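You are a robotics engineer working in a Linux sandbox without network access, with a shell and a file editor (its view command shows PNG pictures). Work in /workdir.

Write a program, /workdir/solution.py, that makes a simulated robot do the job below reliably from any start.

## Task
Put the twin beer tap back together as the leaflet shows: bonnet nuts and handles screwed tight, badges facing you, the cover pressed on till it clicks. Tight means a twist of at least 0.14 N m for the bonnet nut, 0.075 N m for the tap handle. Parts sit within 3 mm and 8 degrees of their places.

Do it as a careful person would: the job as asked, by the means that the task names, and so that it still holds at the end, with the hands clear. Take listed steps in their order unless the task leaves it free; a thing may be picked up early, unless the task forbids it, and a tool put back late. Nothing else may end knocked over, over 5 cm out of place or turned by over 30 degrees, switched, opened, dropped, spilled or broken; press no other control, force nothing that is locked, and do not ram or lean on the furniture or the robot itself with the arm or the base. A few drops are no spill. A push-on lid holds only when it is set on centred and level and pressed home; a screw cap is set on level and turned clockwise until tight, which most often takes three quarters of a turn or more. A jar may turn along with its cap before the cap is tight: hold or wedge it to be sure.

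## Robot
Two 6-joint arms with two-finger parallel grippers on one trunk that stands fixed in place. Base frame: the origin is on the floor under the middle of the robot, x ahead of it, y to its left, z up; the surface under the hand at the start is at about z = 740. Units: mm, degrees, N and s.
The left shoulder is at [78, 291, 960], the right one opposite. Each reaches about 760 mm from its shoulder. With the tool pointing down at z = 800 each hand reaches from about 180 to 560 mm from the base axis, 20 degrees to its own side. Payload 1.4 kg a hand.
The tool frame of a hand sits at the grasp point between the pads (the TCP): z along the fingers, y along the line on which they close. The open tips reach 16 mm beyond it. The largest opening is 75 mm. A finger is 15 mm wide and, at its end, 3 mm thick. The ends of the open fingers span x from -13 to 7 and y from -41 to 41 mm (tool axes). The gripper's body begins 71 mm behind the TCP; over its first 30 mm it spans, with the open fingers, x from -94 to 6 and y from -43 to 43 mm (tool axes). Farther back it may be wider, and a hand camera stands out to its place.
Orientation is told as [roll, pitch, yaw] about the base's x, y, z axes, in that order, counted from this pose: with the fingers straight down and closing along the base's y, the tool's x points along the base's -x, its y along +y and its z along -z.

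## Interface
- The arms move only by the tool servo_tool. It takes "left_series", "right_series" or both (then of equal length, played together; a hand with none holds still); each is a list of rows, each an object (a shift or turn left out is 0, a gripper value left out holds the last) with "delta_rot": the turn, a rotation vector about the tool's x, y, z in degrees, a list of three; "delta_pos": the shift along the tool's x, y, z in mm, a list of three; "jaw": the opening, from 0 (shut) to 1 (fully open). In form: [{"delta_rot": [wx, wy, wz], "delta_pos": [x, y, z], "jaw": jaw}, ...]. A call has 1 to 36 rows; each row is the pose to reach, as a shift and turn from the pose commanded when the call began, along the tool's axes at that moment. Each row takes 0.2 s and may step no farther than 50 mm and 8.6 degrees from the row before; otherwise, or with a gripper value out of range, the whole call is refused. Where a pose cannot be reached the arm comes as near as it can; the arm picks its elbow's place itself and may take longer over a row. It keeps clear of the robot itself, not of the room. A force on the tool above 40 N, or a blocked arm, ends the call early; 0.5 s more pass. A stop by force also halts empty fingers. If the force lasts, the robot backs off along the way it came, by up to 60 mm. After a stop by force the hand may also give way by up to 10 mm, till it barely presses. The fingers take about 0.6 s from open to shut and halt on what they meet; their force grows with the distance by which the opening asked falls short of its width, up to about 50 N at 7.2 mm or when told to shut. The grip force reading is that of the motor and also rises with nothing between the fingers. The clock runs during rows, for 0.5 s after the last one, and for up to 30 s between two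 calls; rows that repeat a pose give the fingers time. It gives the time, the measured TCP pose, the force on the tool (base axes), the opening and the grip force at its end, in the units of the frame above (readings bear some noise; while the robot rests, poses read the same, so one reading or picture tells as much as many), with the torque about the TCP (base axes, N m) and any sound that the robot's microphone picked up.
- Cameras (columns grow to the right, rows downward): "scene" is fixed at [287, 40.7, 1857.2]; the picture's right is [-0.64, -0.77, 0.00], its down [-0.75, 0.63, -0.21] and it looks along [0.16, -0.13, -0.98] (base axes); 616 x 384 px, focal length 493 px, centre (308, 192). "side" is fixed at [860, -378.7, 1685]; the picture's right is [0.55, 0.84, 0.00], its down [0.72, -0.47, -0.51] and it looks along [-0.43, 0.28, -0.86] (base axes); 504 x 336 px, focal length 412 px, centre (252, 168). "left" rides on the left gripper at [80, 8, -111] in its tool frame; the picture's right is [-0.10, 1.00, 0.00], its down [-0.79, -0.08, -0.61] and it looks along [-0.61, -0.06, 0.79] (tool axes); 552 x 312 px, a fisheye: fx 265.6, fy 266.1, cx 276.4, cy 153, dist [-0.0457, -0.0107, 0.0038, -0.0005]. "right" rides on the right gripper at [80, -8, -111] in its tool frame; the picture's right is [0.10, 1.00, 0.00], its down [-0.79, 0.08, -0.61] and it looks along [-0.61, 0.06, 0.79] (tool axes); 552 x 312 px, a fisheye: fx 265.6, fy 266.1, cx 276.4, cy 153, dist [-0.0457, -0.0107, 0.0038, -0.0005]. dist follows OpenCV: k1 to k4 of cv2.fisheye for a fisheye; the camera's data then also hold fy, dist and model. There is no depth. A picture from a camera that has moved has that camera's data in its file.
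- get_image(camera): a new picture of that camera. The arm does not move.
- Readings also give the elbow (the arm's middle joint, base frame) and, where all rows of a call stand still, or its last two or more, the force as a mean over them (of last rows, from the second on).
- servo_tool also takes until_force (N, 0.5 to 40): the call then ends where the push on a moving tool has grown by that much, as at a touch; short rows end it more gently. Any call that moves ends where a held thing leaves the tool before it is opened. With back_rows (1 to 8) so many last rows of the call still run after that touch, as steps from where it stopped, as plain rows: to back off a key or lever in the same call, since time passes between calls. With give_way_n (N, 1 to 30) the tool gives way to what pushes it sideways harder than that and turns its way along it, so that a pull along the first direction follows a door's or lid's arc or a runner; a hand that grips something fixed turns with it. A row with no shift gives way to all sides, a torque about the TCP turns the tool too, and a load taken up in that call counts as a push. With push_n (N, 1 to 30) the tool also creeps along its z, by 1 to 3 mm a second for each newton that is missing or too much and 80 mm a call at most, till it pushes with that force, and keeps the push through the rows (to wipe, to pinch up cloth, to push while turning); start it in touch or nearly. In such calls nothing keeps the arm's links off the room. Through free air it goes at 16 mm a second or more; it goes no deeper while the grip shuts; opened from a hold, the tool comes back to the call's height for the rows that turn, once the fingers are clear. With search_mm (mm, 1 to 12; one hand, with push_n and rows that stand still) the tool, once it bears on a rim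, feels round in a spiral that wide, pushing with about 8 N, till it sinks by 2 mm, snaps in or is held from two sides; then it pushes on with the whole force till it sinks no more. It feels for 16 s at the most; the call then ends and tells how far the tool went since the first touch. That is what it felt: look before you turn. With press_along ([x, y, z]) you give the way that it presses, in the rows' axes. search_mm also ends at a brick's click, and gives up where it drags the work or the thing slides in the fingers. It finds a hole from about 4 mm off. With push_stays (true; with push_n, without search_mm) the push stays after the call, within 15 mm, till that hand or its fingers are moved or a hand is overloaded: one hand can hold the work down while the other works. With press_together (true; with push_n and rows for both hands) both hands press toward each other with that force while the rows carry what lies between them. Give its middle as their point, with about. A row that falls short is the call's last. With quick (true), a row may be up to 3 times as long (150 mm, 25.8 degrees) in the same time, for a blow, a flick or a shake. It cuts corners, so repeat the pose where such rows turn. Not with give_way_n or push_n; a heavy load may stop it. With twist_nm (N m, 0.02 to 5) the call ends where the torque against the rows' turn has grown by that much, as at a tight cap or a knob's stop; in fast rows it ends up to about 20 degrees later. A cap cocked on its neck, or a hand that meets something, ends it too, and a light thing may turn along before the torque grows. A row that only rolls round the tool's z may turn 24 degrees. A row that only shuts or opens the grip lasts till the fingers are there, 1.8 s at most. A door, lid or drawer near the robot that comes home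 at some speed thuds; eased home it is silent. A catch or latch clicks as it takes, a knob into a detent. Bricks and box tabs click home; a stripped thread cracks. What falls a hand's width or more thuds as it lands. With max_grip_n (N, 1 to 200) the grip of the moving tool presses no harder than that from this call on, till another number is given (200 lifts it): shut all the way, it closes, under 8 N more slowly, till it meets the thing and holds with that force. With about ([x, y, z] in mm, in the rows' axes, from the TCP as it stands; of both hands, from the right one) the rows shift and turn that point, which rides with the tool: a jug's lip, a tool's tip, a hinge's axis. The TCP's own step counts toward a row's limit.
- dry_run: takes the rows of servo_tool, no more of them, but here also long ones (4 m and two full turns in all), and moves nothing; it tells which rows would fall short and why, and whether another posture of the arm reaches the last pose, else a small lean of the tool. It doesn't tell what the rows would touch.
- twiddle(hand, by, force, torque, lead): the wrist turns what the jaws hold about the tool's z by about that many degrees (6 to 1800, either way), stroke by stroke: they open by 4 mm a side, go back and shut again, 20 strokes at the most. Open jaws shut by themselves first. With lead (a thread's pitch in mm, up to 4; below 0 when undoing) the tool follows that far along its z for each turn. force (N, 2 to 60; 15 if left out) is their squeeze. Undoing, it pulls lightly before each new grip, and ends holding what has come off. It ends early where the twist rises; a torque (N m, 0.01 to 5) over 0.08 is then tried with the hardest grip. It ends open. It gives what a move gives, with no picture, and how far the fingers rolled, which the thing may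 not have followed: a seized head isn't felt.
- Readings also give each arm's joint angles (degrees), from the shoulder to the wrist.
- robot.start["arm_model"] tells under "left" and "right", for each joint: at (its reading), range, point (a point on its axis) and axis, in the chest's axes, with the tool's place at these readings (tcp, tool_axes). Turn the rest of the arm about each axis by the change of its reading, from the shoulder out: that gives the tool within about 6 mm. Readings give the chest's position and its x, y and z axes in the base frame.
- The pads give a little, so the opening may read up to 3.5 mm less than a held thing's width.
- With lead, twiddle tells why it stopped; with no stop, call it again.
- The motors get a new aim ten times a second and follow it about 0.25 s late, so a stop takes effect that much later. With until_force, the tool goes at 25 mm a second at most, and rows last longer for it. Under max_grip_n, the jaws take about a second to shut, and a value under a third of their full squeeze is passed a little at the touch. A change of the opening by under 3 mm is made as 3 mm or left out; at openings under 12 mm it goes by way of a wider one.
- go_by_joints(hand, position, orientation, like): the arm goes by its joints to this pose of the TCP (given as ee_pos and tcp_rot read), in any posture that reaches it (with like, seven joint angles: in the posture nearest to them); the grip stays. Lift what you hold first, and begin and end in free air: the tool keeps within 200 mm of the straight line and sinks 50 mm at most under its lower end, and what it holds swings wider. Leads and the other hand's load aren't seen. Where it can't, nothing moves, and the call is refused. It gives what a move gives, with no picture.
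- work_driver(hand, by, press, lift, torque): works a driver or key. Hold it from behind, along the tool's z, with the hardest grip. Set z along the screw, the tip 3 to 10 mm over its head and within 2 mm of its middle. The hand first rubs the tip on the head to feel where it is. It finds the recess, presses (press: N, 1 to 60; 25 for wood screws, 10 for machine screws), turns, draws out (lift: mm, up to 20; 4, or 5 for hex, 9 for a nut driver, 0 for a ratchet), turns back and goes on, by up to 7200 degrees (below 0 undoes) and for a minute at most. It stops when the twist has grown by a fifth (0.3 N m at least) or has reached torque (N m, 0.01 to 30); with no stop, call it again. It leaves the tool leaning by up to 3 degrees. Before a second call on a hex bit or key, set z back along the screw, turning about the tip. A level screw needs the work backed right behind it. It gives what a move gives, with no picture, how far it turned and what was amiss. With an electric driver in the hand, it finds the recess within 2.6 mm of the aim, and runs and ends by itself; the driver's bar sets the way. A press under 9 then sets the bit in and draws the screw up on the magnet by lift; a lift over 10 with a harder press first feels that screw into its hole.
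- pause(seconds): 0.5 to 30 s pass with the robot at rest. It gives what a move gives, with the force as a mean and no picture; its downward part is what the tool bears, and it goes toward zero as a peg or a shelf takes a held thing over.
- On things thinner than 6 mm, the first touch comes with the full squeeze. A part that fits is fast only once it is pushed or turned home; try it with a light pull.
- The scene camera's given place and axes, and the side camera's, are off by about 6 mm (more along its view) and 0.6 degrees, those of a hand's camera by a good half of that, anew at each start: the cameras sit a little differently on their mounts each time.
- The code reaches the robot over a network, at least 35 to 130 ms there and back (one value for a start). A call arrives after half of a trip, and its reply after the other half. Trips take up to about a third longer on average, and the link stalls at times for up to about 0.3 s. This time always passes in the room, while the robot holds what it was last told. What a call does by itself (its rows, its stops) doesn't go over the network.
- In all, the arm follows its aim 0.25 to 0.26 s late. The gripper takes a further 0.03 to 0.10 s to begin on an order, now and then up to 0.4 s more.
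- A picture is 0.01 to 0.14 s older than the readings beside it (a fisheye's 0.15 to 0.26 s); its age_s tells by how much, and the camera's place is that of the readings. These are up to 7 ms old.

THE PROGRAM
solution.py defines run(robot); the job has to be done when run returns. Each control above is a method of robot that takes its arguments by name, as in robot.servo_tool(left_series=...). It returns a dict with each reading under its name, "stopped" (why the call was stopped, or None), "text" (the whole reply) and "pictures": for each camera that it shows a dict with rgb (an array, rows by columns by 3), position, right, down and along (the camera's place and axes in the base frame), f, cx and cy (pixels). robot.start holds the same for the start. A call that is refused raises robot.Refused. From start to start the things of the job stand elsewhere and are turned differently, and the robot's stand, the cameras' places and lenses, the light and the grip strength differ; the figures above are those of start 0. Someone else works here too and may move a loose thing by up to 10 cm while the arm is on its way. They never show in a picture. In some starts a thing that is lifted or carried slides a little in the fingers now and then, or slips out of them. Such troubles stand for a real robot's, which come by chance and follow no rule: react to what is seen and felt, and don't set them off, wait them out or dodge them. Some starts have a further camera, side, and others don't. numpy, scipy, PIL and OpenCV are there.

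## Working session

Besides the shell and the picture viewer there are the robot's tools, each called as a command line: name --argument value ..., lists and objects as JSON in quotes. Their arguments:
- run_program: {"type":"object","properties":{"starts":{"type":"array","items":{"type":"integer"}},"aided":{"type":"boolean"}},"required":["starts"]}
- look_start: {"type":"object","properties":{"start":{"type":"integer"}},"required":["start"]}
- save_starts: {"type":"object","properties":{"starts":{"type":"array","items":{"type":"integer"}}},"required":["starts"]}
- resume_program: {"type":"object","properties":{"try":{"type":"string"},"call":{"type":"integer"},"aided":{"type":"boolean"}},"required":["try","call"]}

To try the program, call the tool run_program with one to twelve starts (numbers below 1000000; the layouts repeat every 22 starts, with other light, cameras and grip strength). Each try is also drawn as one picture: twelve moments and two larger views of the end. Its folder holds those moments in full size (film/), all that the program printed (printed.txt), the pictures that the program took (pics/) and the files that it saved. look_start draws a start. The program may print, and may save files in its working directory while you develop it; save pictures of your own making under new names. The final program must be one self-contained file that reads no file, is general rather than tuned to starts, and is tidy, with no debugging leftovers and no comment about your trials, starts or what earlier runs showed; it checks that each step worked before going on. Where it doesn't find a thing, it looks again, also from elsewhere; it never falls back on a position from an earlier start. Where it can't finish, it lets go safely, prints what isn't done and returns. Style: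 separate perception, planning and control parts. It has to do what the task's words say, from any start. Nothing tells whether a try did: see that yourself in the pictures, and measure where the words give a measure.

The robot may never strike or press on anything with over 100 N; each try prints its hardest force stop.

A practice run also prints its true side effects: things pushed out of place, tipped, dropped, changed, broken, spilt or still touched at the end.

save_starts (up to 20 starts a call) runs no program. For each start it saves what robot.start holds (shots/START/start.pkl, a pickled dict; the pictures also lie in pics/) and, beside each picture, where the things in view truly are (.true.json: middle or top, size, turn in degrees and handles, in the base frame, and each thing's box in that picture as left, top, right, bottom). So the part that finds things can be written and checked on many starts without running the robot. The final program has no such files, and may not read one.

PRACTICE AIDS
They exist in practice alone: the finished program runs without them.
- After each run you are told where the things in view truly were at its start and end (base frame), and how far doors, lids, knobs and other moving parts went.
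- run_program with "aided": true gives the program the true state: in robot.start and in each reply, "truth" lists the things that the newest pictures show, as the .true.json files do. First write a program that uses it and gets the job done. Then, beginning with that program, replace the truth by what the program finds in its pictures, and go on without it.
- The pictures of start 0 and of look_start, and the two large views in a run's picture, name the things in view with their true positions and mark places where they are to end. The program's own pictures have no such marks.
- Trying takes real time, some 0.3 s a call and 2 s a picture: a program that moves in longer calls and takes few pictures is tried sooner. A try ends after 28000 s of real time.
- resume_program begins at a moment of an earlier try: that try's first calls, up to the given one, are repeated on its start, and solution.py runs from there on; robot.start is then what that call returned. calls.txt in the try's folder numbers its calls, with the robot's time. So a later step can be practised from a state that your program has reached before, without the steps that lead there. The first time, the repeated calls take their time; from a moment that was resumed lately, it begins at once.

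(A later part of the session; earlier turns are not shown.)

```bash
cd /workdir && cat src/b_models.py src/e_parts.py; cat dev/dbg.py
```

```text
# ----------------------------------------------------------------------------
# Models: the tap, the boards, the parts and the hands (mm)
# ----------------------------------------------------------------------------

TABLE, PLATE_TOP, BOARD_TOP = 740.0, 6.0, 10.0
NECK_X, TAP_Y, NECK_TOP, BOSS_TOP, SOCKET_TOP = -75.0, 70.0, 98.0, 102.8, 102.2


def on_table(x, y, yaw):
    return Pose((x, y, TABLE), rz(yaw))


def tap_shape():
    """The bare tap. Its frame lies on the table under the brass boss; the spouts point along -x."""
    pieces = [Box((-56, -110, 0), (40, 110, PLATE_TOP - 0.4), 6, top_only=True),
              Turned([(0, -105), (19.9, -105), (23.8, -101), (23.8, 101), (19.9, 105), (0, 105)],
                     Pose((0, 0, 61.8), rx(90)), 5, smooth=(1, 4)),
              Turned([(21.7, 77), (21.7, 95.7), (17.2, 95.7)]),
              Turned([(17.2, 95.7), (17.2, BOSS_TOP), (0, BOSS_TOP)], step=2)]
    for s in (1, -1):
        y = s * TAP_Y
        barrel, neck = Pose((0, y, 61.8), ry(90)), Pose((NECK_X, y, 0))
        pieces += [Box((-20, s * 28.5, PLATE_TOP - 0.4), (20, s * 43.7, 47)),
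                   Box((-8.9, y - 11.6, 62), (8.9, y + 11.6, SOCKET_TOP), 2.5),
                   Box((-3.4, y - 6.6, SOCKET_TOP - 1), (3.4, y + 6.6, SOCKET_TOP), 2, solid=False, top_only=True),
                   Turned([(0, -39.2), (15, -39.2), (17.6, -36.6), (17.6, -10), (0, -10)], barrel, 4, smooth=(1,)),
                   Turned([(0, -101), (10.2, -101), (13.4, -97.8), (13.4, -10), (0, -10)], barrel, 3),
                   rod(6.5, -133, -100, barrel, step=None), rod(6, 14.6, 50, Pose((-127.2, y, 0)), step=4),
                   Turned([(12.3, 62), (12.3, 88.5), (0, 88.5)], neck, smooth=(1,)),
                   Turned([(12.3, 88.5), (12.8, 88.5), (12.8, NECK_TOP), (9.4, NECK_TOP), (9.4, 95)], neck, 2)]
    return Shape(*pieces)


def board_shape(s):
    """A parts board; s is 1 for the one on the left. The blocks stand on the far side, +x."""
    return Shape(Box((-75, -115, 0), (75, 115, BOARD_TOP), 7), Box((27, -14, BOARD_TOP), (53, 14, 38)),
                 Box((33.5, -75 * s - 15, BOARD_TOP), (46.5, -75 * s + 15, 26)),
                 rod(3, BOARD_TOP, 20, Pose((40, 75 * s, 0)), step=None))


TAP = tap_shape()
BOARDS = {"left": board_shape(1), "right": board_shape(-1)}
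LEAFLET = np.array([(x, y, z) for x, z in ((-12, 0), (180, 275), (205, 275), (205, 0)) for y in (-222, 222)])

OWN, OTHER, UNSURE, MIRROR = 1, -1, 0, 2


class Kind:
    """A kind of part. Its frame lies at its foot, with z along its axis."""

    either_way = False

    def __init__(self, name, shape, radius, height):
        self.name, self.shape, self.radius, self.height = name, shape, radius, height


class LooseKind(Kind):
    """A turned part that may lie anywhere. `looks` tells how each stretch of its profile shows `colour`."""

    def __init__(self, name, profile, looks, colour, count, smooth=(), either_way=False):
        body = Turned(profile, step=1.5, smooth=smooth)
        super().__init__(name, Shape(body), *body.profile.max(0))
        self.body, self.colour, self.count, self.either_way = body, colour, count, either_way
        self.spread = max(7.0, self.height / 5)
        step, patches = math.sqrt(self.radius * (self.radius + self.height) / 22), []
        for start, run, (outward, upward), look in zip(body.profile, body.runs, body.normals, looks):
            rows = max(1, round(norm(run) / step))
            for r, z in start + run * ((np.arange(rows) + 0.5) / rows)[:, None]:
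                ring = circle(max(6, round(2 * np.pi * r / step)))
                area = 2 * np.pi * r * norm(run) / rows / len(ring)
                patches += [np.r_[way * r + UP * (z - self.height / 2), way * outward + UP * upward, area, look] for way in ring]
        patches = np.array(patches, np.float32)
        self.points, self.normals, self.areas, self.looks = patches[:, :3], patches[:, 3:6], patches[:, 6], patches[:, 7]

    def radius_at(self, z):
        outer = self.body.profile[self.body.profile[:, 0] > 0.6 * self.radius]
        return float(np.interp(z, outer[:, 1], outer[:, 0]))


COVER = LooseKind("cover", [(0, 0), (21.8, 0), (21.8, 10.8), (18.8, 14), (0, 14)], [OWN] * 4, "grey", 1)
SEAT_RING = LooseKind("seat ring", [(0, 0), (5.3, 0), (8.9, 0), (8.9, 11.8), (5.3, 11.8), (0, 11.8)],
                      [UNSURE, OWN, OWN, OWN, UNSURE], "white", 2, either_way=True)
FRICTION_RING = LooseKind("friction ring", [(0, 0), (7.3, 0), (10.3, 0), (10.3, 8.5), (4.3, 8.5), (0, 8.5)],
                          [UNSURE, OWN, OWN, OWN, UNSURE], "red", 2)
NUT = LooseKind("bonnet nut", [(0, 0), (13.7, 0), (17, 0), (17, 32.8), (15, 35), (5, 35), (0, 35)],
                [OWN, MIRROR, MIRROR, MIRROR, MIRROR, UNSURE], "grey", 2)
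HANDLE = LooseKind("handle", [(0, 0), (4.3, 0), (8.15, 0), (8.15, 16.5), (7.6, 16.5), (11.25, 81), (7, 85), (0, 86)],
                   [UNSURE, UNSURE, OTHER, UNSURE, OWN, OWN, OWN], "black", 2, smooth=(4, 5, 6))
LOOSE_KINDS = (COVER, SEAT_RING, FRICTION_RING, NUT, HANDLE)
LEVER = Kind("ball lever", Shape(Box((-5, -2.2, 0), (5, 2.2, 25), 1.5),
                                 Turned([(0, 24), (6, 24), (7, 28), (9, 28), (9, 32), (3.5, 32), (3.5, 60), (3.9, 60), (3.9, 71), (3, 72),
                                         (0, 72)], step=1.5, smooth=(1, 2, 6, 7, 8))), 9, 72)
BADGE = Kind("badge", Shape(Box((-2.5, -6, 0), (2.5, 6, 18), 1.0),
                            rod(25, -4, 4, Pose((0, 0, 42), ry(90)), step=2.0)), 25, 67)


def racked(kind, side):
    """Where a lever or a badge stands on its board."""
    return Pose((40, 0, 12)) if kind is LEVER else Pose((40, -75 * sign_of(side), BOARD_TOP))


SEAT_HEIGHTS = {COVER: 96.0, SEAT_RING: 93.2, LEVER: 79.2, FRICTION_RING: 113.8, NUT: 92.0, HANDLE: 139.0, BADGE: 86.5}
STEM_TOP, BALL = SEAT_HEIGHTS[LEVER] + LEVER.height, np.array([0.0, 0.0, 29.0])
ENTRY_HEIGHTS = {COVER: BOSS_TOP, SEAT_RING: NECK_TOP, LEVER: SEAT_HEIGHTS[SEAT_RING] + SEAT_RING.height,
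                 FRICTION_RING: STEM_TOP, NUT: STEM_TOP, HANDLE: STEM_TOP, BADGE: SOCKET_TOP}
ENTRY_TILTS = {COVER: -5.0, SEAT_RING: 8.0, LEVER: 8.0}
THREAD_LENGTH, THREAD_PITCH = 4.2, 1.4


def seat_of(kind, side):
    """Where a part belongs, in the tap's frame."""
    y = 0.0 if kind is COVER else TAP_Y * sign_of(side)
    return Pose((0.0 if kind in (COVER, BADGE) else NECK_X, y, SEAT_HEIGHTS[kind]))


FINGER_TIP = 16.3
FINGER_BACK = np.array([[5.9, 3.3, 16.3], [6.0, 3.9, 10.4], [6.2, 5.3, 2.4], [6.3, 6.5, -5.6], [6.5, 8.1, -13.6],
                        [6.7, 12.1, -23.6], [6.9, 16.0, -33.6], [7.1, 19.9, -43.6]])
FINGER_SLOPE = np.array([[-6.2, -0.4, 10.4], [-15.5, 0.0, 2.4], [-24.8, 0.5, -8.6], [-37.4, 1.3, -23.6],
                         [-50.2, 2.0, -38.6]])
FINGER_LEVELS = np.array([[16.3, -4.0, 6.0, 3.3], [2.4, -15.5, 6.2, 5.3], [-13.6, -29.0, 6.5, 8.1],
                          [-43.6, -55.0, 7.0, 20.0], [-71.0, -85.0, 7.0, 25.0]])


def finger_outline(width):
    """Edge points and tangents of both fingers that show in the hand's own camera."""
    lines = []
    for chain in (FINGER_BACK, FINGER_SLOPE, np.array([[5.9, 0.0, FINGER_TIP], [5.9, 3.0, FINGER_TIP]])):
        for s in (1, -1):
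            corners = (chain + [0, width / 2, 0]) * [1, s, 1]
            lines += [line_points(a, b, min(2.0, norm(b - a) / 3)) for a, b in zip(corners, corners[1:])]
    return [np.concatenate(part) for part in zip(*lines)]


def finger_corners(level, width, s):
    z, slope, back, thick = level
    return [(x, s * (width / 2 + y), z) for x, y in ((slope, 0), (back, 0), (back, thick), (slope, 0.6 * thick))]


def hand_solids(width):
    """The fingers and the palm in the tool frame."""
    solids = Box((-94, -50, -101), (8, 50, -69)).solids
    for s in (1, -1):
        for a, b in zip(FINGER_LEVELS, FINGER_LEVELS[1:]):
            solids.append(hull_planes(np.array(finger_corners(a, width, s) + finger_corners(b, width, s))))
    return solids


# ----------------------------------------------------------------------------
# Perception: the loose parts
# ----------------------------------------------------------------------------

class Part:
    """A part, where it is, and how well it matched the pictures there."""

    def __init__(self, kind, pose, match=1.0):
        self.kind, self.pose, self.match, self.still = kind, pose, match, True

    @property
    def middle(self):
        return self.pose((0, 0, self.kind.height / 2))

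    @property
    def tilt(self):
        return angle(self.pose.axis, UP)

    def flipped(self):
        return Part(self.kind, self.pose @ Pose((0, 0, self.kind.height), rx(180)), self.match)

    def solids(self):
        return self.kind.shape.at(self.pose)

    def hulls(self):
        return [self.pose(hull) for hull in self.kind.shape.hulls]


class Sight:
    """A picture as evidence for parts: +1 where it has their colour, -1 where not, 0 where it cannot tell."""

    def __init__(self, picture, survey, hulls):
        self.picture, self.maps = picture, {}
        self.plain, self.off_plate = picture.free.copy(), np.ones_like(picture.free)
        plate, *tap = (survey.pose(name)(hull) for name in survey.known if not name.endswith("board")
                       for hull in survey.shapes[name].hulls)
        for hull in tap + list(hulls) + [survey.leaflet] * (survey.leaflet is not None):
            picture.cover(hull, 1, self.plain)
        picture.cover(plate, 1, self.off_plate)

    def evidence(self, colour):
        """The evidence, and beside it its weight."""
        if colour not in self.maps:
            likeness = self.picture.colour(colour)
            weight = self.plain * self.off_plate if colour == "grey" else self.plain
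            if colour == "red":
                weight = np.maximum(weight, (likeness > 0.5) * self.picture.free)
            self.maps = {colour: np.dstack([(2 * likeness - 1) * weight, weight]).astype(np.float32)}
        return self.maps[colour]

    def worth(self, point, colour):
        """How much the picture can tell of a part at this point."""
        weight = look_up(self.evidence(colour), self.picture.pixels(point + 12 * circle(8)))[:, 1].mean()
        return weight * min(self.picture.scale_at(point), 1.5)


def frames_along(axes):
    across = unit(np.cross(np.where(np.abs(axes[:, 2:]) < 0.99, UP, EY), axes))
    return np.stack([across, np.cross(axes, across), axes], -1)


def match_poses(kind, sights, middles, axes):
    """How much more, from -1 to 1, the pictures show a part's colour within each pose's outline than round it."""
    frames = frames_along(axes).transpose(0, 2, 1).astype(np.float32)
    points, normals = middles[:, None].astype(np.float32) + kind.points @ frames, kind.normals @ frames
    sums = np.zeros((2, len(middles), 2))
    for sight in sights:
        picture, evidence = sight.picture, sight.evidence(kind.colour)
        view = unit(picture.camera.p - middles)
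        facing = np.einsum("nmi,ni->nm", normals, view.astype(np.float32))
        skyward = 2 * facing * normals[..., 2] > view[:, 2:] + 0.1
        shares = np.maximum(facing, 0) * kind.areas * np.where(kind.looks == MIRROR, np.where(skyward, 1, -0.5), kind.looks)
        shares /= np.maximum(shares, 0).sum(1, keepdims=True) + 1e-6
        seen = look_up(evidence, picture.pixels(points))
        sideways = unit(np.cross(axes, view) + 1e-6)
        ways = circle(12)[:, :2] @ np.stack([sideways, np.cross(view, sideways)], 1)
        along = np.einsum("nki,ni->nk", ways, axes)[..., None]
        ends = np.where(np.abs(along) < 1e-3, 0, np.sign(along)) * axes[:, None] * kind.height / 2
        rim = unit(ways - along * axes[:, None]) * kind.radius + ways * (2 + 1.5 / picture.scale_at(middles[0]))
        halo = look_up(evidence, picture.pixels(middles[:, None] + ends + rim))
        worth = min(picture.scale_at(middles[0]), 1.5)
        sums[0] += worth * np.einsum("nm,nmi->ni", np.maximum(shares, 0), seen)
        sums[1] += worth * (np.einsum("nm,nmi->ni", np.maximum(-shares, 0), seen) + halo.mean(1))
    inside, outside = sums[..., 0] / (sums[..., 1] + 0.1)
    return (inside - outside) / 2


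def rest_poses(kind, survey, tries):
    """The middles and axes of a part set down as in each (x, y, tilt, bearing)."""
    tilt, bearing = np.radians(tries[:, 2:4]).T
    axes = np.stack([np.sin(tilt) * np.cos(bearing), np.sin(tilt) * np.sin(bearing), np.cos(tilt)], 1)
    outline = np.concatenate([circle(8) * kind.radius_at(z) + UP * (z - kind.height / 2)
                              for z in np.linspace(0, kind.height, 2 + int(kind.height // 25))])
    points = tries[:, None, :3] * [1, 1, 0] + outline @ frames_along(axes).transpose(0, 2, 1)
    return np.column_stack([tries[:, :2], (survey.ground(points) - points[..., 2]).max(1)]), axes


def resting_tilts(kind):
    """The tilts at which a part lies still by itself, and the range in which it may lean on something."""
    if kind is HANDLE:
        return [87.0], (70, 104)
    if kind is COVER:
        return [0.0], (8, 35)
    return [0.0, 90.0], (10, 75 if kind.height < 20 else 110)


def guess_poses(kind, sights, survey, near, spread, count=500):
    """For each way of resting, the part near a point that best matches the pictures; the best one first."""
    sights = sorted(sights, key=lambda sight: -sight.worth(near, kind.colour))[:4]
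    random, found = np.random.default_rng(0), []
    still, leaning_range = resting_tilts(kind)
    for low, high in [(tilt, tilt) for tilt in still] + [leaning_range]:
        size = count if high else count // 3
        tries = np.column_stack([near[:2] + random.normal(0, spread, (size, 2)), random.uniform(low, high, size),
                                 random.uniform(0, 360, size)])
        for scale in (1.0, 0.5, 0.25, None):
            middles, axes = rest_poses(kind, survey, tries)
            scores = match_poses(kind, sights, middles, axes)
            order = np.argsort(-scores)
            if scale is None or scores[order[0]] < 0.2:
                break
            best = tries[order[:10]]
            turned = best + [0, 0, 0, 180]
            steps = random.normal(0, scale, (size // 30 * 10, 4)) * [0.4 * spread, 0.4 * spread, 10, 15]
            tries = np.concatenate([best, turned, best.repeat(size // 30, 0) + steps])
            tries[:, 2] = np.clip(tries[:, 2], low, high)
        frame = frames_along(axes[order[:1]])[0]
        pose = Pose(middles[order[0]] - frame[:, 2] * kind.height / 2, frame)
        found.append(Part(kind, pose, scores[order[0]] - (0.05 if low < high else 0.0)))
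    return sorted(found, key=lambda part: -part.match)


def colour_spots(sights, survey, colour, height, limit):
    """Points at this height over the ground where the pictures agree on a colour, with mat or wood round them."""
    xs, ys = np.arange(110.0, 900, 4), np.arange(-780.0, 780, 4)
    points = np.array(grid(xs, ys, 0)).reshape(len(xs), len(ys), 3)
    points[..., 2] = survey.ground(points) + height
    total = backing = weights = 0
    for sight in sights:
        picture = sight.picture
        uv = picture.pixels(points)
        worth = np.minimum(picture.focal[0] / np.linalg.norm(points - picture.camera.p, axis=2), 1.0)
        seen = look_up(sight.evidence(colour), uv)
        total, weights = total + worth * seen[..., 0], weights + worth * seen[..., 1]
        backing = backing + worth * seen[..., 1] * look_up(picture.colour("mat") + picture.colour("wood"), uv)
    agreed = cv2.GaussianBlur(total / (weights + 0.2), (0, 0), 1.0)
    on_table_top = cv2.blur(backing, (21, 21)) > 0.3 * cv2.blur(weights, (21, 21))
    on_table_top &= Solids(survey.solids() + STAND).distance(points.reshape(-1, 3)).reshape(agreed.shape) > 0
    scores = np.where(on_table_top & (agreed > 0), agreed - 0.5 * cv2.blur(agreed, (15, 15)), 0)
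    spots = []
    while len(spots) < limit and scores.max() > 0.1:
        i, j = np.unravel_index(np.argmax(scores), scores.shape)
        spots.append(points[i, j])
        scores[max(i - 5, 0):i + 6, max(j - 5, 0):j + 6] = 0
    return spots


def overlap(a, b):
    """Whether two guesses claim the same place."""
    return min(Solids(a.solids()).distance([b.middle])[0], Solids(b.solids()).distance([a.middle])[0]) < 4


def find_parts(sights, survey, kinds, limit=10):
    """Likely places of parts of these kinds. One that overlaps a better guess is trusted less."""
    guesses = []
    for kind in kinds:
        for spot in colour_spots(sights, survey, kind.colour, 28 if kind is NUT else 8, limit):
            guesses.append(guess_poses(kind, sights, survey, spot, kind.spread, 300)[0])
    parts = []
    for guess in sorted(guesses, key=lambda part: -part.match - 0.001 * (part.kind.height + part.kind.radius)):
        rivals = [part.kind for part in parts if overlap(guess, part)]
        if guess.match > 0.3 and guess.kind not in rivals:
            guess.match -= 0.1 * bool(rivals)
            parts.append(guess)
    return parts


def fit_part(part, sights, survey):
    """The part moved so that its edges lie on those in the pictures, with a match that also counts the edges."""
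    kind, pictures, blockers = part.kind, [sight.picture for sight in sights], Solids(survey.solids())
    middle, lift = Pose(part.middle, part.pose.R), Pose((0, 0, -kind.height / 2))
    still = min(abs(part.tilt - tilt) for tilt in resting_tilts(kind)[0] + [180]) < 0.1

    def pose_at(x):
        return middle.shifted(x[:3]) @ Pose(R=rotation([x[3], x[4], 0])) @ lift

    def poses_of(x):
        return [(picture.camera @ Pose(R=rotation([*x[5 + 2 * k:7 + 2 * k], 0]))).inv @ pose_at(x)
                for k, picture in enumerate(pictures)]

    def outlines_of(x, poses):
        found = []
        for picture, seen in zip(pictures, poses):
            points, tangents = kind.shape.edges(seen, np.zeros(3))
            keep = ~blockers.hide(pose_at(x)(points), picture.camera.p, 1.0)
            found.append(Outline(picture, points[keep], tangents[keep], seen))
        return found

    turns = [12, 12] if not still else [1, 1] if abs(part.pose.axis[2]) > 0.9 else [1.5, 12]
    prior = information_of([4, 4, 0.4 if still else 3], turns, [0.3, 0.3] * len(pictures))
    problem = poses_of, outlines_of, np.zeros(len(prior))
    x, _, support = fit_edges(*problem, prior, (2.5, 2, 1.4, 1, 0.8), search_edges(*problem, np.linalg.inv(prior), 0.2))
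    fitted = Part(kind, pose_at(x))
    colour = match_poses(kind, sights, fitted.middle[None], fitted.pose.axis[None])[0]
    fitted.match, fitted.still = (colour + share_of(support)) / 2 - (0.0 if still else 0.03) - 0.04 * (fitted.tilt > 105), still
    fitted.detail = (round(float(colour), 2), round(share_of(support), 2))  # DBG
    return fitted


def measure_part(kind, near, sights, survey):
    """The part of this kind near a point that fits close pictures best."""
    guesses = guess_poses(kind, sights, survey, near, kind.spread)
    if kind in (NUT, FRICTION_RING):
        guesses += [guess.flipped() for guess in guesses if guess.tilt > 45 or kind is FRICTION_RING]
    if kind is NUT:
        guesses.append(min(guesses, key=lambda guess: guess.tilt).flipped())
    fits = [fit_part(guess, sights, survey) for guess in guesses if guess.match > 0.2]
    dbg("measure", kind.name, [(round(f.tilt), round(heading(f.pose.axis)), *f.detail) for f in fits])  # DBG
    return max(fits, key=lambda part: part.match, default=guesses[0])


# ---- development only ----
import pickle, time, os
_LOG = []
def dbg(*a):
    if not _LOG: _LOG.append(open('log.txt', 'a'))
    print(*[np.round(v, 2).tolist() if isinstance(v, np.ndarray) else round(v, 2) if isinstance(v, float) else v for v in a], file=_LOG[0], flush=True)
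TRACE = []
def words(reply):
    return ' / '.join(l for l in reply['text'].split('\n') if l.strip() and not l.startswith(('left_', 'right_', 'time', 'chest', 'left joints allow', 'right joints allow')))
def trace(arm, aims, opening, options):
    TRACE.append((arm.side, aims[-1].p, aims[-1].R, arm.joints, arm.reply[arm.side + '_joint angles'], arm.force, arm.torque, len(aims)))
    dbg('  send', arm.side[0], len(aims), 'to', arm.pose.p.round(1), 'err', (arm.reading.p - aims[-1].p).round(1), turn_of(arm.reading.R @ aims[-1].R.T).round(1), 'F', arm.force, 'T', arm.torque, 'w', arm.width, arm.reply[arm.side + '_finger_force'], options or '', words(arm.reply))
def pack(p):
    return dict(name=p.name, png=cv2.imencode('.png', p.rgb)[1], data=p.data, camera=(p.camera.p, p.camera.R), joints=p.joints, free=np.packbits(p.free > .5), tool=p.tool and (p.tool.p, p.tool.R), width=getattr(p, 'width', None))
def unpack(d):
    p = Picture(d['name'], dict(d['data'], rgb=cv2.imdecode(d['png'], 1))); p.camera = Pose(*d['camera']); p.joints = d['joints']
    p.free = np.unpackbits(d['free'])[:p.free.size].reshape(p.free.shape).astype(np.float32); p.tool = d['tool'] and Pose(*d['tool']); p.width = d['width']; return p
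def pack_survey(S):
    return dict(x=S.x.copy(), covariance=S.covariance.copy(), mounts={s: (m.p, m.R) for s, m in S.mounts.items()}, known=list(S.known), furniture=S.furniture, leaflet=S.leaflet, bare=S.bare, joints=dict(S.joints))
def unpack_survey(d, S=None):
    S = S or Survey(); n = len(d['x']); S.x[:n] = d['x']; S.covariance[:n, :n] = d['covariance']; S.mounts = {s: Pose(*m) for s, m in d['mounts'].items()}
    S.known, S.furniture = list(d['known']), d['furniture']; S.joints.update(d['joints']); S.leaflet = d.get('leaflet'); S.bare = d.get('bare', np.array(grid(np.arange(270., 560, 15), np.arange(-560., 560, 15), TABLE))); return S
SNAP = [0]; LAST = [{}]
def snap(picture, S, fits, kind):
    seen = picture.camera.inv @ S.pose('part'); pickle.dump(dict(no=SNAP[0] + 1, kind=kind.name, held=S.holder, seen=(seen.p, seen.R), pic=pack(picture), size=S.state('part size')[0]), open('snaps.pkl', 'ab'))
    k = 3; uv = picture.pixels(S.pose('part')((0, 0, 10))); x0, y0 = int(uv[0]) - 55, int(uv[1]) - 60
    M = np.array([[k, 0, -x0 * k + 1], [0, k, -y0 * k + 1]], float)
    im = cv2.warpAffine((255 * (picture.rgb / 255) ** .75).astype(np.uint8), M, (330, 360), flags=cv2.INTER_CUBIC)
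    for n, c in [('tap', (0, 255, 255)), ('part', (255, 0, 255))] + [(n, (255, 255, 0)) for n in S.known if 'lever' in n]:
        pts = S.pose(n)(S.shapes[n].edges(S.pose(n), picture.camera.p)[0])
        for a in picture.pixels(pts) @ M[:, :2].T + M[:, 2]:
            if abs(a).max() < 1e4: cv2.circle(im, tuple(np.round(a).astype(int)), 1 if n == 'part' else 0, c, -1)
    im = np.ascontiguousarray(im[::-1, ::-1]); SNAP[0] += 1
    cv2.putText(im, '%d %s' % (SNAP[0], {n[:1]: round(v, 2) for n, v in fits.items()}), (3, 13), 0, .4, (255, 255, 0), 1, cv2.LINE_AA)
    cv2.imwrite('s_%03d.png' % SNAP[0], im[..., ::-1]); LAST[0] = fits
class Counted:
    def __init__(s, robot, n=0): s._r, s.n, s.start, s.Refused = robot, n, robot.start, robot.Refused
    def __getattr__(s, name):
        def call(**k):
            s.n += 1; r = getattr(s._r, name)(**k)
            if r.get('truth'): s.truth = r['truth']
            return r
        return call
def all_kinds(): return {k.name: k for k in LOOSE_KINDS + (LEVER, BADGE)}
def checkpoint(J, name):
    C = J.cell; S = C.survey
    d = dict(n=C.robot.n, survey=pack_survey(S), parts=[(p.kind.name, p.pose.p, p.pose.R, p.match) for p in C.parts], usable=[a.side for a in C.usable], fixed=C.fixed_cameras,
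             steps=[(k.name, s) for k, s in J.steps], arms={s: (a.aim.p, a.aim.R, a.lag) for s, a in C.arms.items()})
    pickle.dump(d, open('cp_%s.pkl' % name, 'wb')); dbg('CHECKPOINT', name, 'call', d['n'], 'real %.0f cpu %.0f rss %d' % (time.time() - T0, time.process_time(), __import__('resource').getrusage(0).ru_maxrss / 1024))
T0 = time.time()
def restore(robot, path):
    d = pickle.load(open('/workdir/runs/' + path, 'rb')); C = Cell(Counted(robot, d['n'])); S = C.survey; K = all_kinds(); J = Job(C)
    C.parts = [Part(K[n], Pose(p, R), m) for n, p, R, m in d['parts']]; C.usable = [C.arms[s] for s in d['usable']]; C.fixed_cameras = d['fixed']
    J.steps = [(K[n], s) for n, s in d['steps']]
    for step in STEPS:
        if step not in J.steps: S.mount(*step)
    unpack_survey(d['survey'], S)
    for s, (p, R, lag) in d['arms'].items(): C.arms[s].aim, C.arms[s].lag = Pose(p, R), lag
    return J
TRUE_NAMES = {'cover': 'manifold cover', 'handle': 'tap handle'}
def true_of(C, kind, near):
    T = [t for t in getattr(C.robot, 'truth', []) if TRUE_NAMES.get(kind.name, kind.name) in t['name']]
    return min(T, key=lambda t: norm(np.array(t['centre']) - near), default={'centre': None})
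def rep(K):
    C = K.cell; S = C.survey; P = S.pose('part'); mid = P((0, 0, K.kind.height / 2)); t = true_of(C, K.kind, mid); off = S.pose('tap').R.T @ (P.p - K.seat.p)
    dbg('T', SNAP[0], K.kind.name[:6], 'H' if S.holder else '-', 'fit %.2f' % LAST[0].get('part', 0), 'off', off.round(1), 'tilt', round(angle(P.axis, UP)), 'F', K.arm.force.round(0).astype(int),
        *(('true', round(t['foot_top_z'][0] - K.seat.p[2], 1), 't%d' % t['tilt'], 'e-t', (mid - t['centre']).round(0).astype(int)) if t['centre'] else ()),
        *[('lev', S.state(n).round(0).astype(int).tolist(), true_of(C, LEVER, S.pose(n).p).get('tilt')) for n in S.known if 'lever' in n and norm(S.pose(n).p - K.seat.p) < 70])
```

```bash
cd /workdir && ls runs | tail -12 | tr '\n' ' '; ls runs/050_start9 | grep -v '^s_' | tr '\n' ' '; for s in 2 9 14; do echo "== $s"; grep -E "^T [0-9]+ badge" runs/050_start$s/log.txt | cut -c1-130 | tail -14; done; grep -n "left the tool" runs/05*/log.txt | cut -c1-220; grep -n "def nudged_pose" -A6 src/a_geometry.py
```

```text
048_start9 049_start9 050_start13 050_start14 050_start17 050_start2 050_start6 050_start9 051_start1 051_start18 051_start3 051_start7 calls.txt cp_0.pkl cp_1.pkl cp_10.pkl cp_11.pkl cp_12.pkl cp_13.pkl cp_2.pkl cp_3.pkl cp_4.pkl cp_5.pkl cp_6.pkl cp_7.pkl cp_8.pkl cp_9.pkl film film.png log.txt pics printed.txt snaps.pkl solution.py == 2
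T 159 badge H fit 0.72 off [-0.9, -0.9, 18.6] tilt 0 F [-4, 2, 0] true 18.5 t0 e-t [-10, -6, 0]
T 160 badge H fit 0.74 off [1.0, -1.1, 8.3] tilt 0 F [-4, 1, -2] true 8.5 t1 e-t [-9, -5, -1]
T 161 badge H fit 0.75 off [1.8, -1.1, 0.1] tilt 1 F [1, -1, 2] true 0.5 t1 e-t [-9, -5, 0]
T 162 badge - fit 0.74 off [1.4, -1.3, 0.5] tilt 1 F [4, -1, 0] true 0.5 t0 e-t [-10, -5, -1]
T 163 badge - fit 0.71 off [-49.9, -154.8, -76.5] tilt 1 F [5, 0, 0] true -76.5 t0 e-t [-11, -5, 0]
T 164 badge - fit 0.74 off [-50.0, -154.4, -76.5] tilt 1 F [0, 0, 1] true -76.5 t0 e-t [-11, -5, 0]
T 165 badge H fit 0.72 off [-48.2, -154.4, -37.4] tilt 2 F [1, 0, -2] true -36.5 t2 e-t [-9, -5, -1]
T 166 badge H fit 0.72 off [4.2, -3.4, 33.5] tilt 0 F [-7, -2, -3] true 34.5 t1 e-t [-9, -4, -1]
T 167 badge H fit 0.73 off [-0.7, -1.7, 16.7] tilt 1 F [-2, -1, -1] true 18.5 t1 e-t [-9, -4, -1]
T 168 badge H fit 0.73 off [-1.0, 0.6, 17.1] tilt 0 F [7, 2, 1] true 18.5 t1 e-t [-8, -4, -1]
T 169 badge H fit 0.73 off [-0.6, 0.9, 17.1] tilt 0 F [0, 1, -2] true 18.5 t1 e-t [-8, -4, -2]
T 170 badge H fit 0.72 off [0.9, 0.7, 11.4] tilt 0 F [-3, -1, -1] true 13.5 t1 e-t [-9, -4, -3]
T 171 badge H fit 0.77 off [1.4, 0.8, 1.6] tilt 0 F [-3, -2, -1] true 2.5 t2 e-t [-9, -4, -1]
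T 172 badge - fit 0.73 off [1.7, 0.7, 1.3] tilt 2 F [8, 3, 0] true 0.5 t0 e-t [-10, -5, 0]
== 9
T 142 badge H fit 0.72 off [-1.3, 0.5, 18.7] tilt 0 F [-4, 2, 0] true 19.5 t2 e-t [5, 2, -1]
T 143 badge H fit 0.73 off [0.0, -0.7, 18.6] tilt 0 F [-1, 0, 0] true 19.5 t2 e-t [5, 2, 0]
T 144 badge H fit 0.75 off [0.9, -1.0, 9.1] tilt 0 F [2, 0, 1] true 9.5 t2 e-t [5, 2, -1]
T 145 badge H fit 0.77 off [1.6, -1.2, -0.2] tilt 0 F [-7, 2, 0] true 0.5 t2 e-t [6, 2, -1]
T 146 badge - fit 0.78 off [1.3, -1.3, -0.3] tilt 4 F [0, 0, -3] true -1.5 t7 e-t [5, 1, -1]
T 147 badge - fit 0.70 off [-43.4, -119.7, -76.6] tilt 2 F [5, -1, -1] true -76.5 t0 e-t [4, 3, 0]
T 148 badge - fit 0.68 off [-43.7, -119.1, -76.2] tilt 2 F [-2, 0, 1] true -76.5 t1 e-t [4, 2, 0]
T 149 badge H fit 0.78 off [-43.8, -118.8, -35.8] tilt 2 F [1, 0, -2] true -35.5 t2 e-t [6, 3, -1]
T 150 badge H fit 0.74 off [-0.8, -0.5, 30.1] tilt 1 F [-7, -2, -1] true 31.5 t0 e-t [6, 4, -1]
T 151 badge H fit 0.74 off [0.8, -0.0, 19.0] tilt 0 F [-5, -2, 0] true 19.5 t1 e-t [6, 3, -1]
T 152 badge H fit 0.74 off [1.4, 0.0, 13.7] tilt 1 F [-1, -1, 0] true 14.5 t1 e-t [5, 3, -1]
T 153 badge H fit 0.76 off [1.7, 0.5, 10.0] tilt 1 F [-2, -1, -1] true 10.5 t2 e-t [5, 4, -1]
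T 154 badge H fit 0.79 off [2.3, 0.8, 1.2] tilt 1 F [-10, -2, -1] true 1.5 t2 e-t [6, 3, -1]
T 155 badge - fit 0.74 off [1.4, 1.0, -0.2] tilt 1 F [2, 0, -2] true -0.5 t3 e-t [5, 3, -1]
== 14
T 136 badge H fit 0.75 off [-1.9, 0.5, 19.4] tilt 0 F [3, 0, 2] true 21.5 t1 e-t [1, -1, -2]
T 137 badge H fit 0.75 off [-0.2, 0.4, 20.4] tilt 0 F [-6, -1, -1] true 22.5 t2 e-t [1, 0, -2]
T 138 badge H fit 0.73 off [1.1, 0.3, 8.0] tilt 0 F [0, 1, -2] true 9.5 t2 e-t [1, 0, -2]
T 139 badge H fit 0.77 off [2.0, 0.3, -1.3] tilt 0 F [2, 1, 1] true 0.5 t2 e-t [1, 0, -2]
T 140 badge - fit 0.76 off [2.2, 0.2, -1.0] tilt 1 F [-4, 0, -1] true 0.5 t0 e-t [0, -1, -2]
T 141 badge - fit 0.73 off [-44.0, -119.6, -76.5] tilt 2 F [6, -3, -1] true -76.5 t0 e-t [-1, -2, 1]
T 142 badge - fit 0.76 off [-43.9, -119.2, -76.4] tilt 2 F [-2, 0, 2] true -76.5 t0 e-t [-1, -2, 1]
T 143 badge H fit 0.72 off [-43.5, -118.8, -35.9] tilt 2 F [0, 0, -3] true -34.5 t1 e-t [1, -1, -1]
T 144 badge H fit 0.72 off [-1.1, 1.6, 32.1] tilt 0 F [0, 0, 1] true 33.5 t1 e-t [1, 0, -2]
T 145 badge H fit 0.72 off [-0.1, 0.4, 19.9] tilt 0 F [-4, 1, -1] true 21.5 t1 e-t [1, 0, -1]
T 146 badge H fit 0.72 off [2.0, -1.7, 14.9] tilt 1 F [-2, 0, 6] true 16.5 t2 e-t [1, -1, -1]
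T 147 badge H fit 0.76 off [1.5, 0.2, 7.1] tilt 0 F [-1, 1, -1] true 8.5 t1 e-t [1, -1, -1]
T 148 badge H fit 0.77 off [2.2, 0.3, -0.4] tilt 0 F [-4, 0, 0] true 0.5 t1 e-t [1, 0, -1]
T 149 badge - fit 0.75 off [3.1, 0.2, -0.0] tilt 3 F [-1, 0, -2] true 0.5 t0 e-t [0, -1, -1]
runs/050_start13/log.txt:883:  send l 29 to [647.5, -13.7, 930.7] err [158.2, 79.7, 18.2] [-115.3, 16.8, 75.4] F [-0.6, 0.5, -1.6] T [0.02, 0.02, 0.06] w 0.0 42.6  heard: thud / stopped in row 5 (left hand): the held thi
runs/050_start6/log.txt:849:  send r 28 to [303.5, -61.4, 837.1] err [6.3, -36.3, 35.6] [-4.0, -3.2, -33.5] F [2.7, 1.3, 0.7] T [-0.01, -0.01, -0.06] w 0.0 41.1  stopped in row 21 (right hand): the held thing left the to
```

```bash
cd /workdir && grep -n "nudged_pose" src/*.py | head -3; sed -n 1,135p src/a_geometry.py; cat dev/ed.py
```

```text
src/c_fit.py:245:def nudged_pose(pose, x):
src/d_survey.py:64:        lambda x: [nudged_pose(given, x).inv] * len(shots),
src/d_survey.py:69:    return nudged_pose(given, x), share_of(support)
import itertools
import math
from functools import cached_property, lru_cache

import cv2
import numpy as np
from scipy.sparse.csgraph import dijkstra
from scipy.spatial import ConvexHull
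from scipy.spatial.transform import Rotation

# ----------------------------------------------------------------------------
# Geometry: frames, the arms' kinematics, solids
# ----------------------------------------------------------------------------

EX, EY, UP = np.eye(3)
TOOL_DOWN = np.diag([-1.0, 1.0, -1.0])
SIDES = ("left", "right")


def first(items):
    return items[0]


def unit(v):
    v = np.asarray(v, float)
    return v / (np.linalg.norm(v, axis=-1, keepdims=True) + 1e-12)


def norm(v):
    return float(np.linalg.norm(v))


def cross(a, b):
    return np.array([a[1] * b[2] - a[2] * b[1], a[2] * b[0] - a[0] * b[2], a[0] * b[1] - a[1] * b[0]])


def rotation(vector):
    """The matrix of a rotation vector given in degrees."""
    return cv2.Rodrigues(np.radians(np.asarray(vector, float)))[0]


def turn_of(matrix):
    """The rotation vector, in degrees, of a matrix."""
    return np.degrees(Rotation.from_matrix(matrix).as_rotvec())


def rx(a):
    c, s = math.cos(math.radians(a)), math.sin(math.radians(a))
    return np.array([[1, 0, 0], [0, c, -s], [0, s, c]])


def ry(a):
    c, s = math.cos(math.radians(a)), math.sin(math.radians(a))
    return np.array([[c, 0, s], [0, 1, 0], [-s, 0, c]])


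def rz(a):
    c, s = math.cos(math.radians(a)), math.sin(math.radians(a))
    return np.array([[c, -s, 0], [s, c, 0], [0, 0, 1]])


def wrap(a):
    return (a + 180.0) % 360.0 - 180.0


def heading(v):
    return math.degrees(math.atan2(v[1], v[0]))


def angle(a, b):
    return math.degrees(math.acos(max(-1.0, min(1.0, float(unit(a) @ unit(b))))))


def swing(a, b):
    """The shortest rotation that takes direction a to direction b."""
    axis = cross(unit(a), unit(b))
    if norm(axis) < 1e-6:
        axis = cross(a, EX if abs(unit(a)[0]) < 0.7 else EY)
    return rotation(unit(axis) * angle(a, b))


class Pose:
    """A place p and an orientation R; `a @ b` chains poses, `a(points)` maps points."""

    __slots__ = ("p", "R")

    def __init__(self, p=(0, 0, 0), R=np.eye(3)):
        self.p, self.R = np.array(p, float), R

    def __matmul__(self, other):
        return Pose(self.p + self.R @ other.p, self.R @ other.R)

    def __call__(self, points):
        return np.asarray(points, float) @ self.R.T + self.p

    @property
    def inv(self):
        return Pose(-self.R.T @ self.p, self.R.T)

    @property
    def axis(self):
        return self.R[:, 2]

    def shifted(self, shift):
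        return Pose(self.p + shift, self.R)

    def turned(self, R, about=None):
        about = self.p if about is None else about
        return Pose(about + R @ (self.p - about), R @ self.R)

    def toward(self, other, share):
        return Pose(self.p + share * (other.p - self.p), rotation(share * turn_of(other.R @ self.R.T)) @ self.R)


def leaning(yaw, lean):
    """Tool orientation that faces `yaw` and leans forward by `lean` from straight down."""
    return rz(yaw) @ ry(-lean) @ TOOL_DOWN


UPPER_ARM, FOREARM, FOREARM_BEND, WRIST, HAND, CRANK = 264.0, 252.25, 13.75, 73.8, 166.4, 44.0
JOINT_LOW = np.array([-148.0, -88.0, 20.0, -88.0, 2.0, -118.0])
JOINT_HIGH = np.array([173.0, 118.0, 175.0, 88.0, 178.0, 118.0])


def sign_of(side):
    return 1.0 if side == "left" else -1.0


def shoulder(side):
    return np.array([60.0, 300.0 * sign_of(side), 960.0])


def arm_chain(q, side):
    """The tool's pose and the points shoulder, elbow, wrist pitch, wrist yaw at joint angles q."""
    s = sign_of(side)
def sub(f,a,b):
    f='/workdir/src/'+f if '/' not in f else f
    s=open(f).read(); assert s.count(a)==1,(f,s.count(a),a); open(f,'w').write(s.replace(a,b))
def cut(f,a,b,new):
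    "replace from a up to (not including) b; b None = to the end"
    f='/workdir/src/'+f if '/' not in f else f
    s=open(f).read(); assert s.count(a)==1,(f,s.count(a),a); i=s.index(a); j=len(s) if b is None else s.index(b,i); open(f,'w').write(s[:i]+new+s[j:])
```

```bash
cd /workdir && for x in "13 883" "6 849"; do set -- $x; echo == $1; awk -v n=$2 'NR<=n+2' runs/050_start$1/log.txt | grep -vE "^improve" | tail -12 | cut -c1-250; done; grep -c SLID runs/050_start*/log.txt
```

```text
== 13
T 96 handle - fit 0.60 off [107.2, 137.0, -131.9] tilt 79 F [-2, 0, 2] true -144.0 t77 e-t [-2, 0, -3] ('lev', [0, 1], 0)
  send l 3 to [596.0, 56.9, 765.2] err [0.2, 2.4, 0.5] [0.4, -0.1, 0.1] F [-0.4, -0.9, 0.3] T [0.03, 0.04, 0.05] w 30.5 0.0  
  send l 3 to [596.6, 56.5, 760.3] err [0.6, 2.0, 0.3] [0.4, -0.1, -0.0] F [-3.3, 0.9, 2.3] T [0.04, 0.02, -0.01] w 30.5 0.0  
  send l 2 to [596.5, 56.2, 760.2] err [0.5, 1.7, 0.2] [0.4, -0.1, -0.1] F [0.6, -0.3, 2.4] T [0.05, 0.12, -0.01] w 15.8 56.4 {'max_grip_n': 200} 
gripped 15.8 17
  send l 5 to [596.9, 56.5, 801.3] err [0.8, 2.0, -4.0] [0.5, 0.0, -0.0] F [4.0, -2.4, -1.0] T [0.0, -0.09, -0.01] w 15.8 56.4  
slide? 77.93 143.67 94.18 136.99 [4.42, -0.14, -6.26, 0.63, 2.84, 0.61]
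SLID
T 97 handle H fit 0.69 off [100.8, 140.8, -89.0] tilt 76 F [4, -2, -1] true -105.0 t77 e-t [-7, 5, 3] ('lev', [0, 1], 0)
  send l 29 to [647.5, -13.7, 930.7] err [158.2, 79.7, 18.2] [-115.3, 16.8, 75.4] F [-0.6, 0.5, -1.6] T [0.02, 0.02, 0.06] w 0.0 42.6  heard: thud / stopped in row 5 (left hand): the held thing left the tool; the commanded pose is now the measured on
TROUBLE handle left the left hand was stopped on its way
  send l 2 to [647.6, -13.3, 929.4] err [0.2, 0.3, -1.4] [0.1, 0.2, 0.1] F [3.4, -1.1, 0.2] T [0.03, 0.05, -0.01] w 12.0 0.0 {'max_grip_n': 200} 
== 6
T 92 bonnet - fit 0.66 off [195.4, -191.4, -0.4] tilt 90 F [-6, -2, 1] true -21.0 t90 e-t [-3, -1, 0]
  send r 3 to [506.8, -176.3, 767.8] err [-0.7, -0.2, -0.2] [-0.2, 0.3, -0.3] F [-4.3, -1.4, 1.3] T [-0.04, 0.06, -0.01] w 47.6 0.0  
  send r 2 to [507.8, -177.4, 768.8] err [-0.6, -1.0, 0.2] [-0.1, 0.3, -0.2] F [-2.8, -0.9, 1.2] T [0.0, 0.03, -0.02] w 47.6 0.0  
  send r 3 to [508.6, -177.1, 764.7] err [-0.3, -0.9, 0.5] [0.0, 0.4, -0.1] F [-3.7, -1.1, 0.9] T [-0.03, 0.03, -0.03] w 47.6 0.0  
  send r 2 to [508.5, -176.5, 764.4] err [-0.4, -0.3, 0.2] [0.0, 0.2, -0.1] F [-3.3, -0.5, 0.6] T [0.01, 0.03, -0.02] w 33.0 54.3 {'max_grip_n': 200} 
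gripped 33.0 34.0
  send r 5 to [505.8, -176.8, 807.3] err [-3.0, -0.6, -1.7] [-0.0, 0.6, -0.1] F [1.0, 0.2, -3.0] T [0.02, -0.05, -0.01] w 33.0 53.9  
slide? 125.43 191.39 126.59 191.2 [-3.02, 0.26, 2.31, 0.06, 0.84, -0.18]
T 93 bonnet H fit 0.66 off [192.4, -192.5, 39.6] tilt 90 F [1, 0, -3] true 21.0 t90 e-t [-3, -2, -2]
  send r 28 to [303.5, -61.4, 837.1] err [6.3, -36.3, 35.6] [-4.0, -3.2, -33.5] F [2.7, 1.3, 0.7] T [-0.01, -0.01, -0.06] w 0.0 41.1  stopped in row 21 (right hand): the held thing left the tool; the commanded pose is now the measured one
TROUBLE bonnet nut right the right hand was stopped on its way
  send r 2 to [303.4, -61.3, 837.1] err [-0.1, 0.1, 0.0] [-0.0, 0.1, -0.0] F [0.9, -0.8, -0.1] T [-0.01, 0.01, -0.02] w 12.0 0.1 {'max_grip_n': 200} 
runs/050_start13/log.txt:4
runs/050_start14/log.txt:1
runs/050_start17/log.txt:0
runs/050_start2/log.txt:7
runs/050_start6/log.txt:1
runs/050_start9/log.txt:4
```

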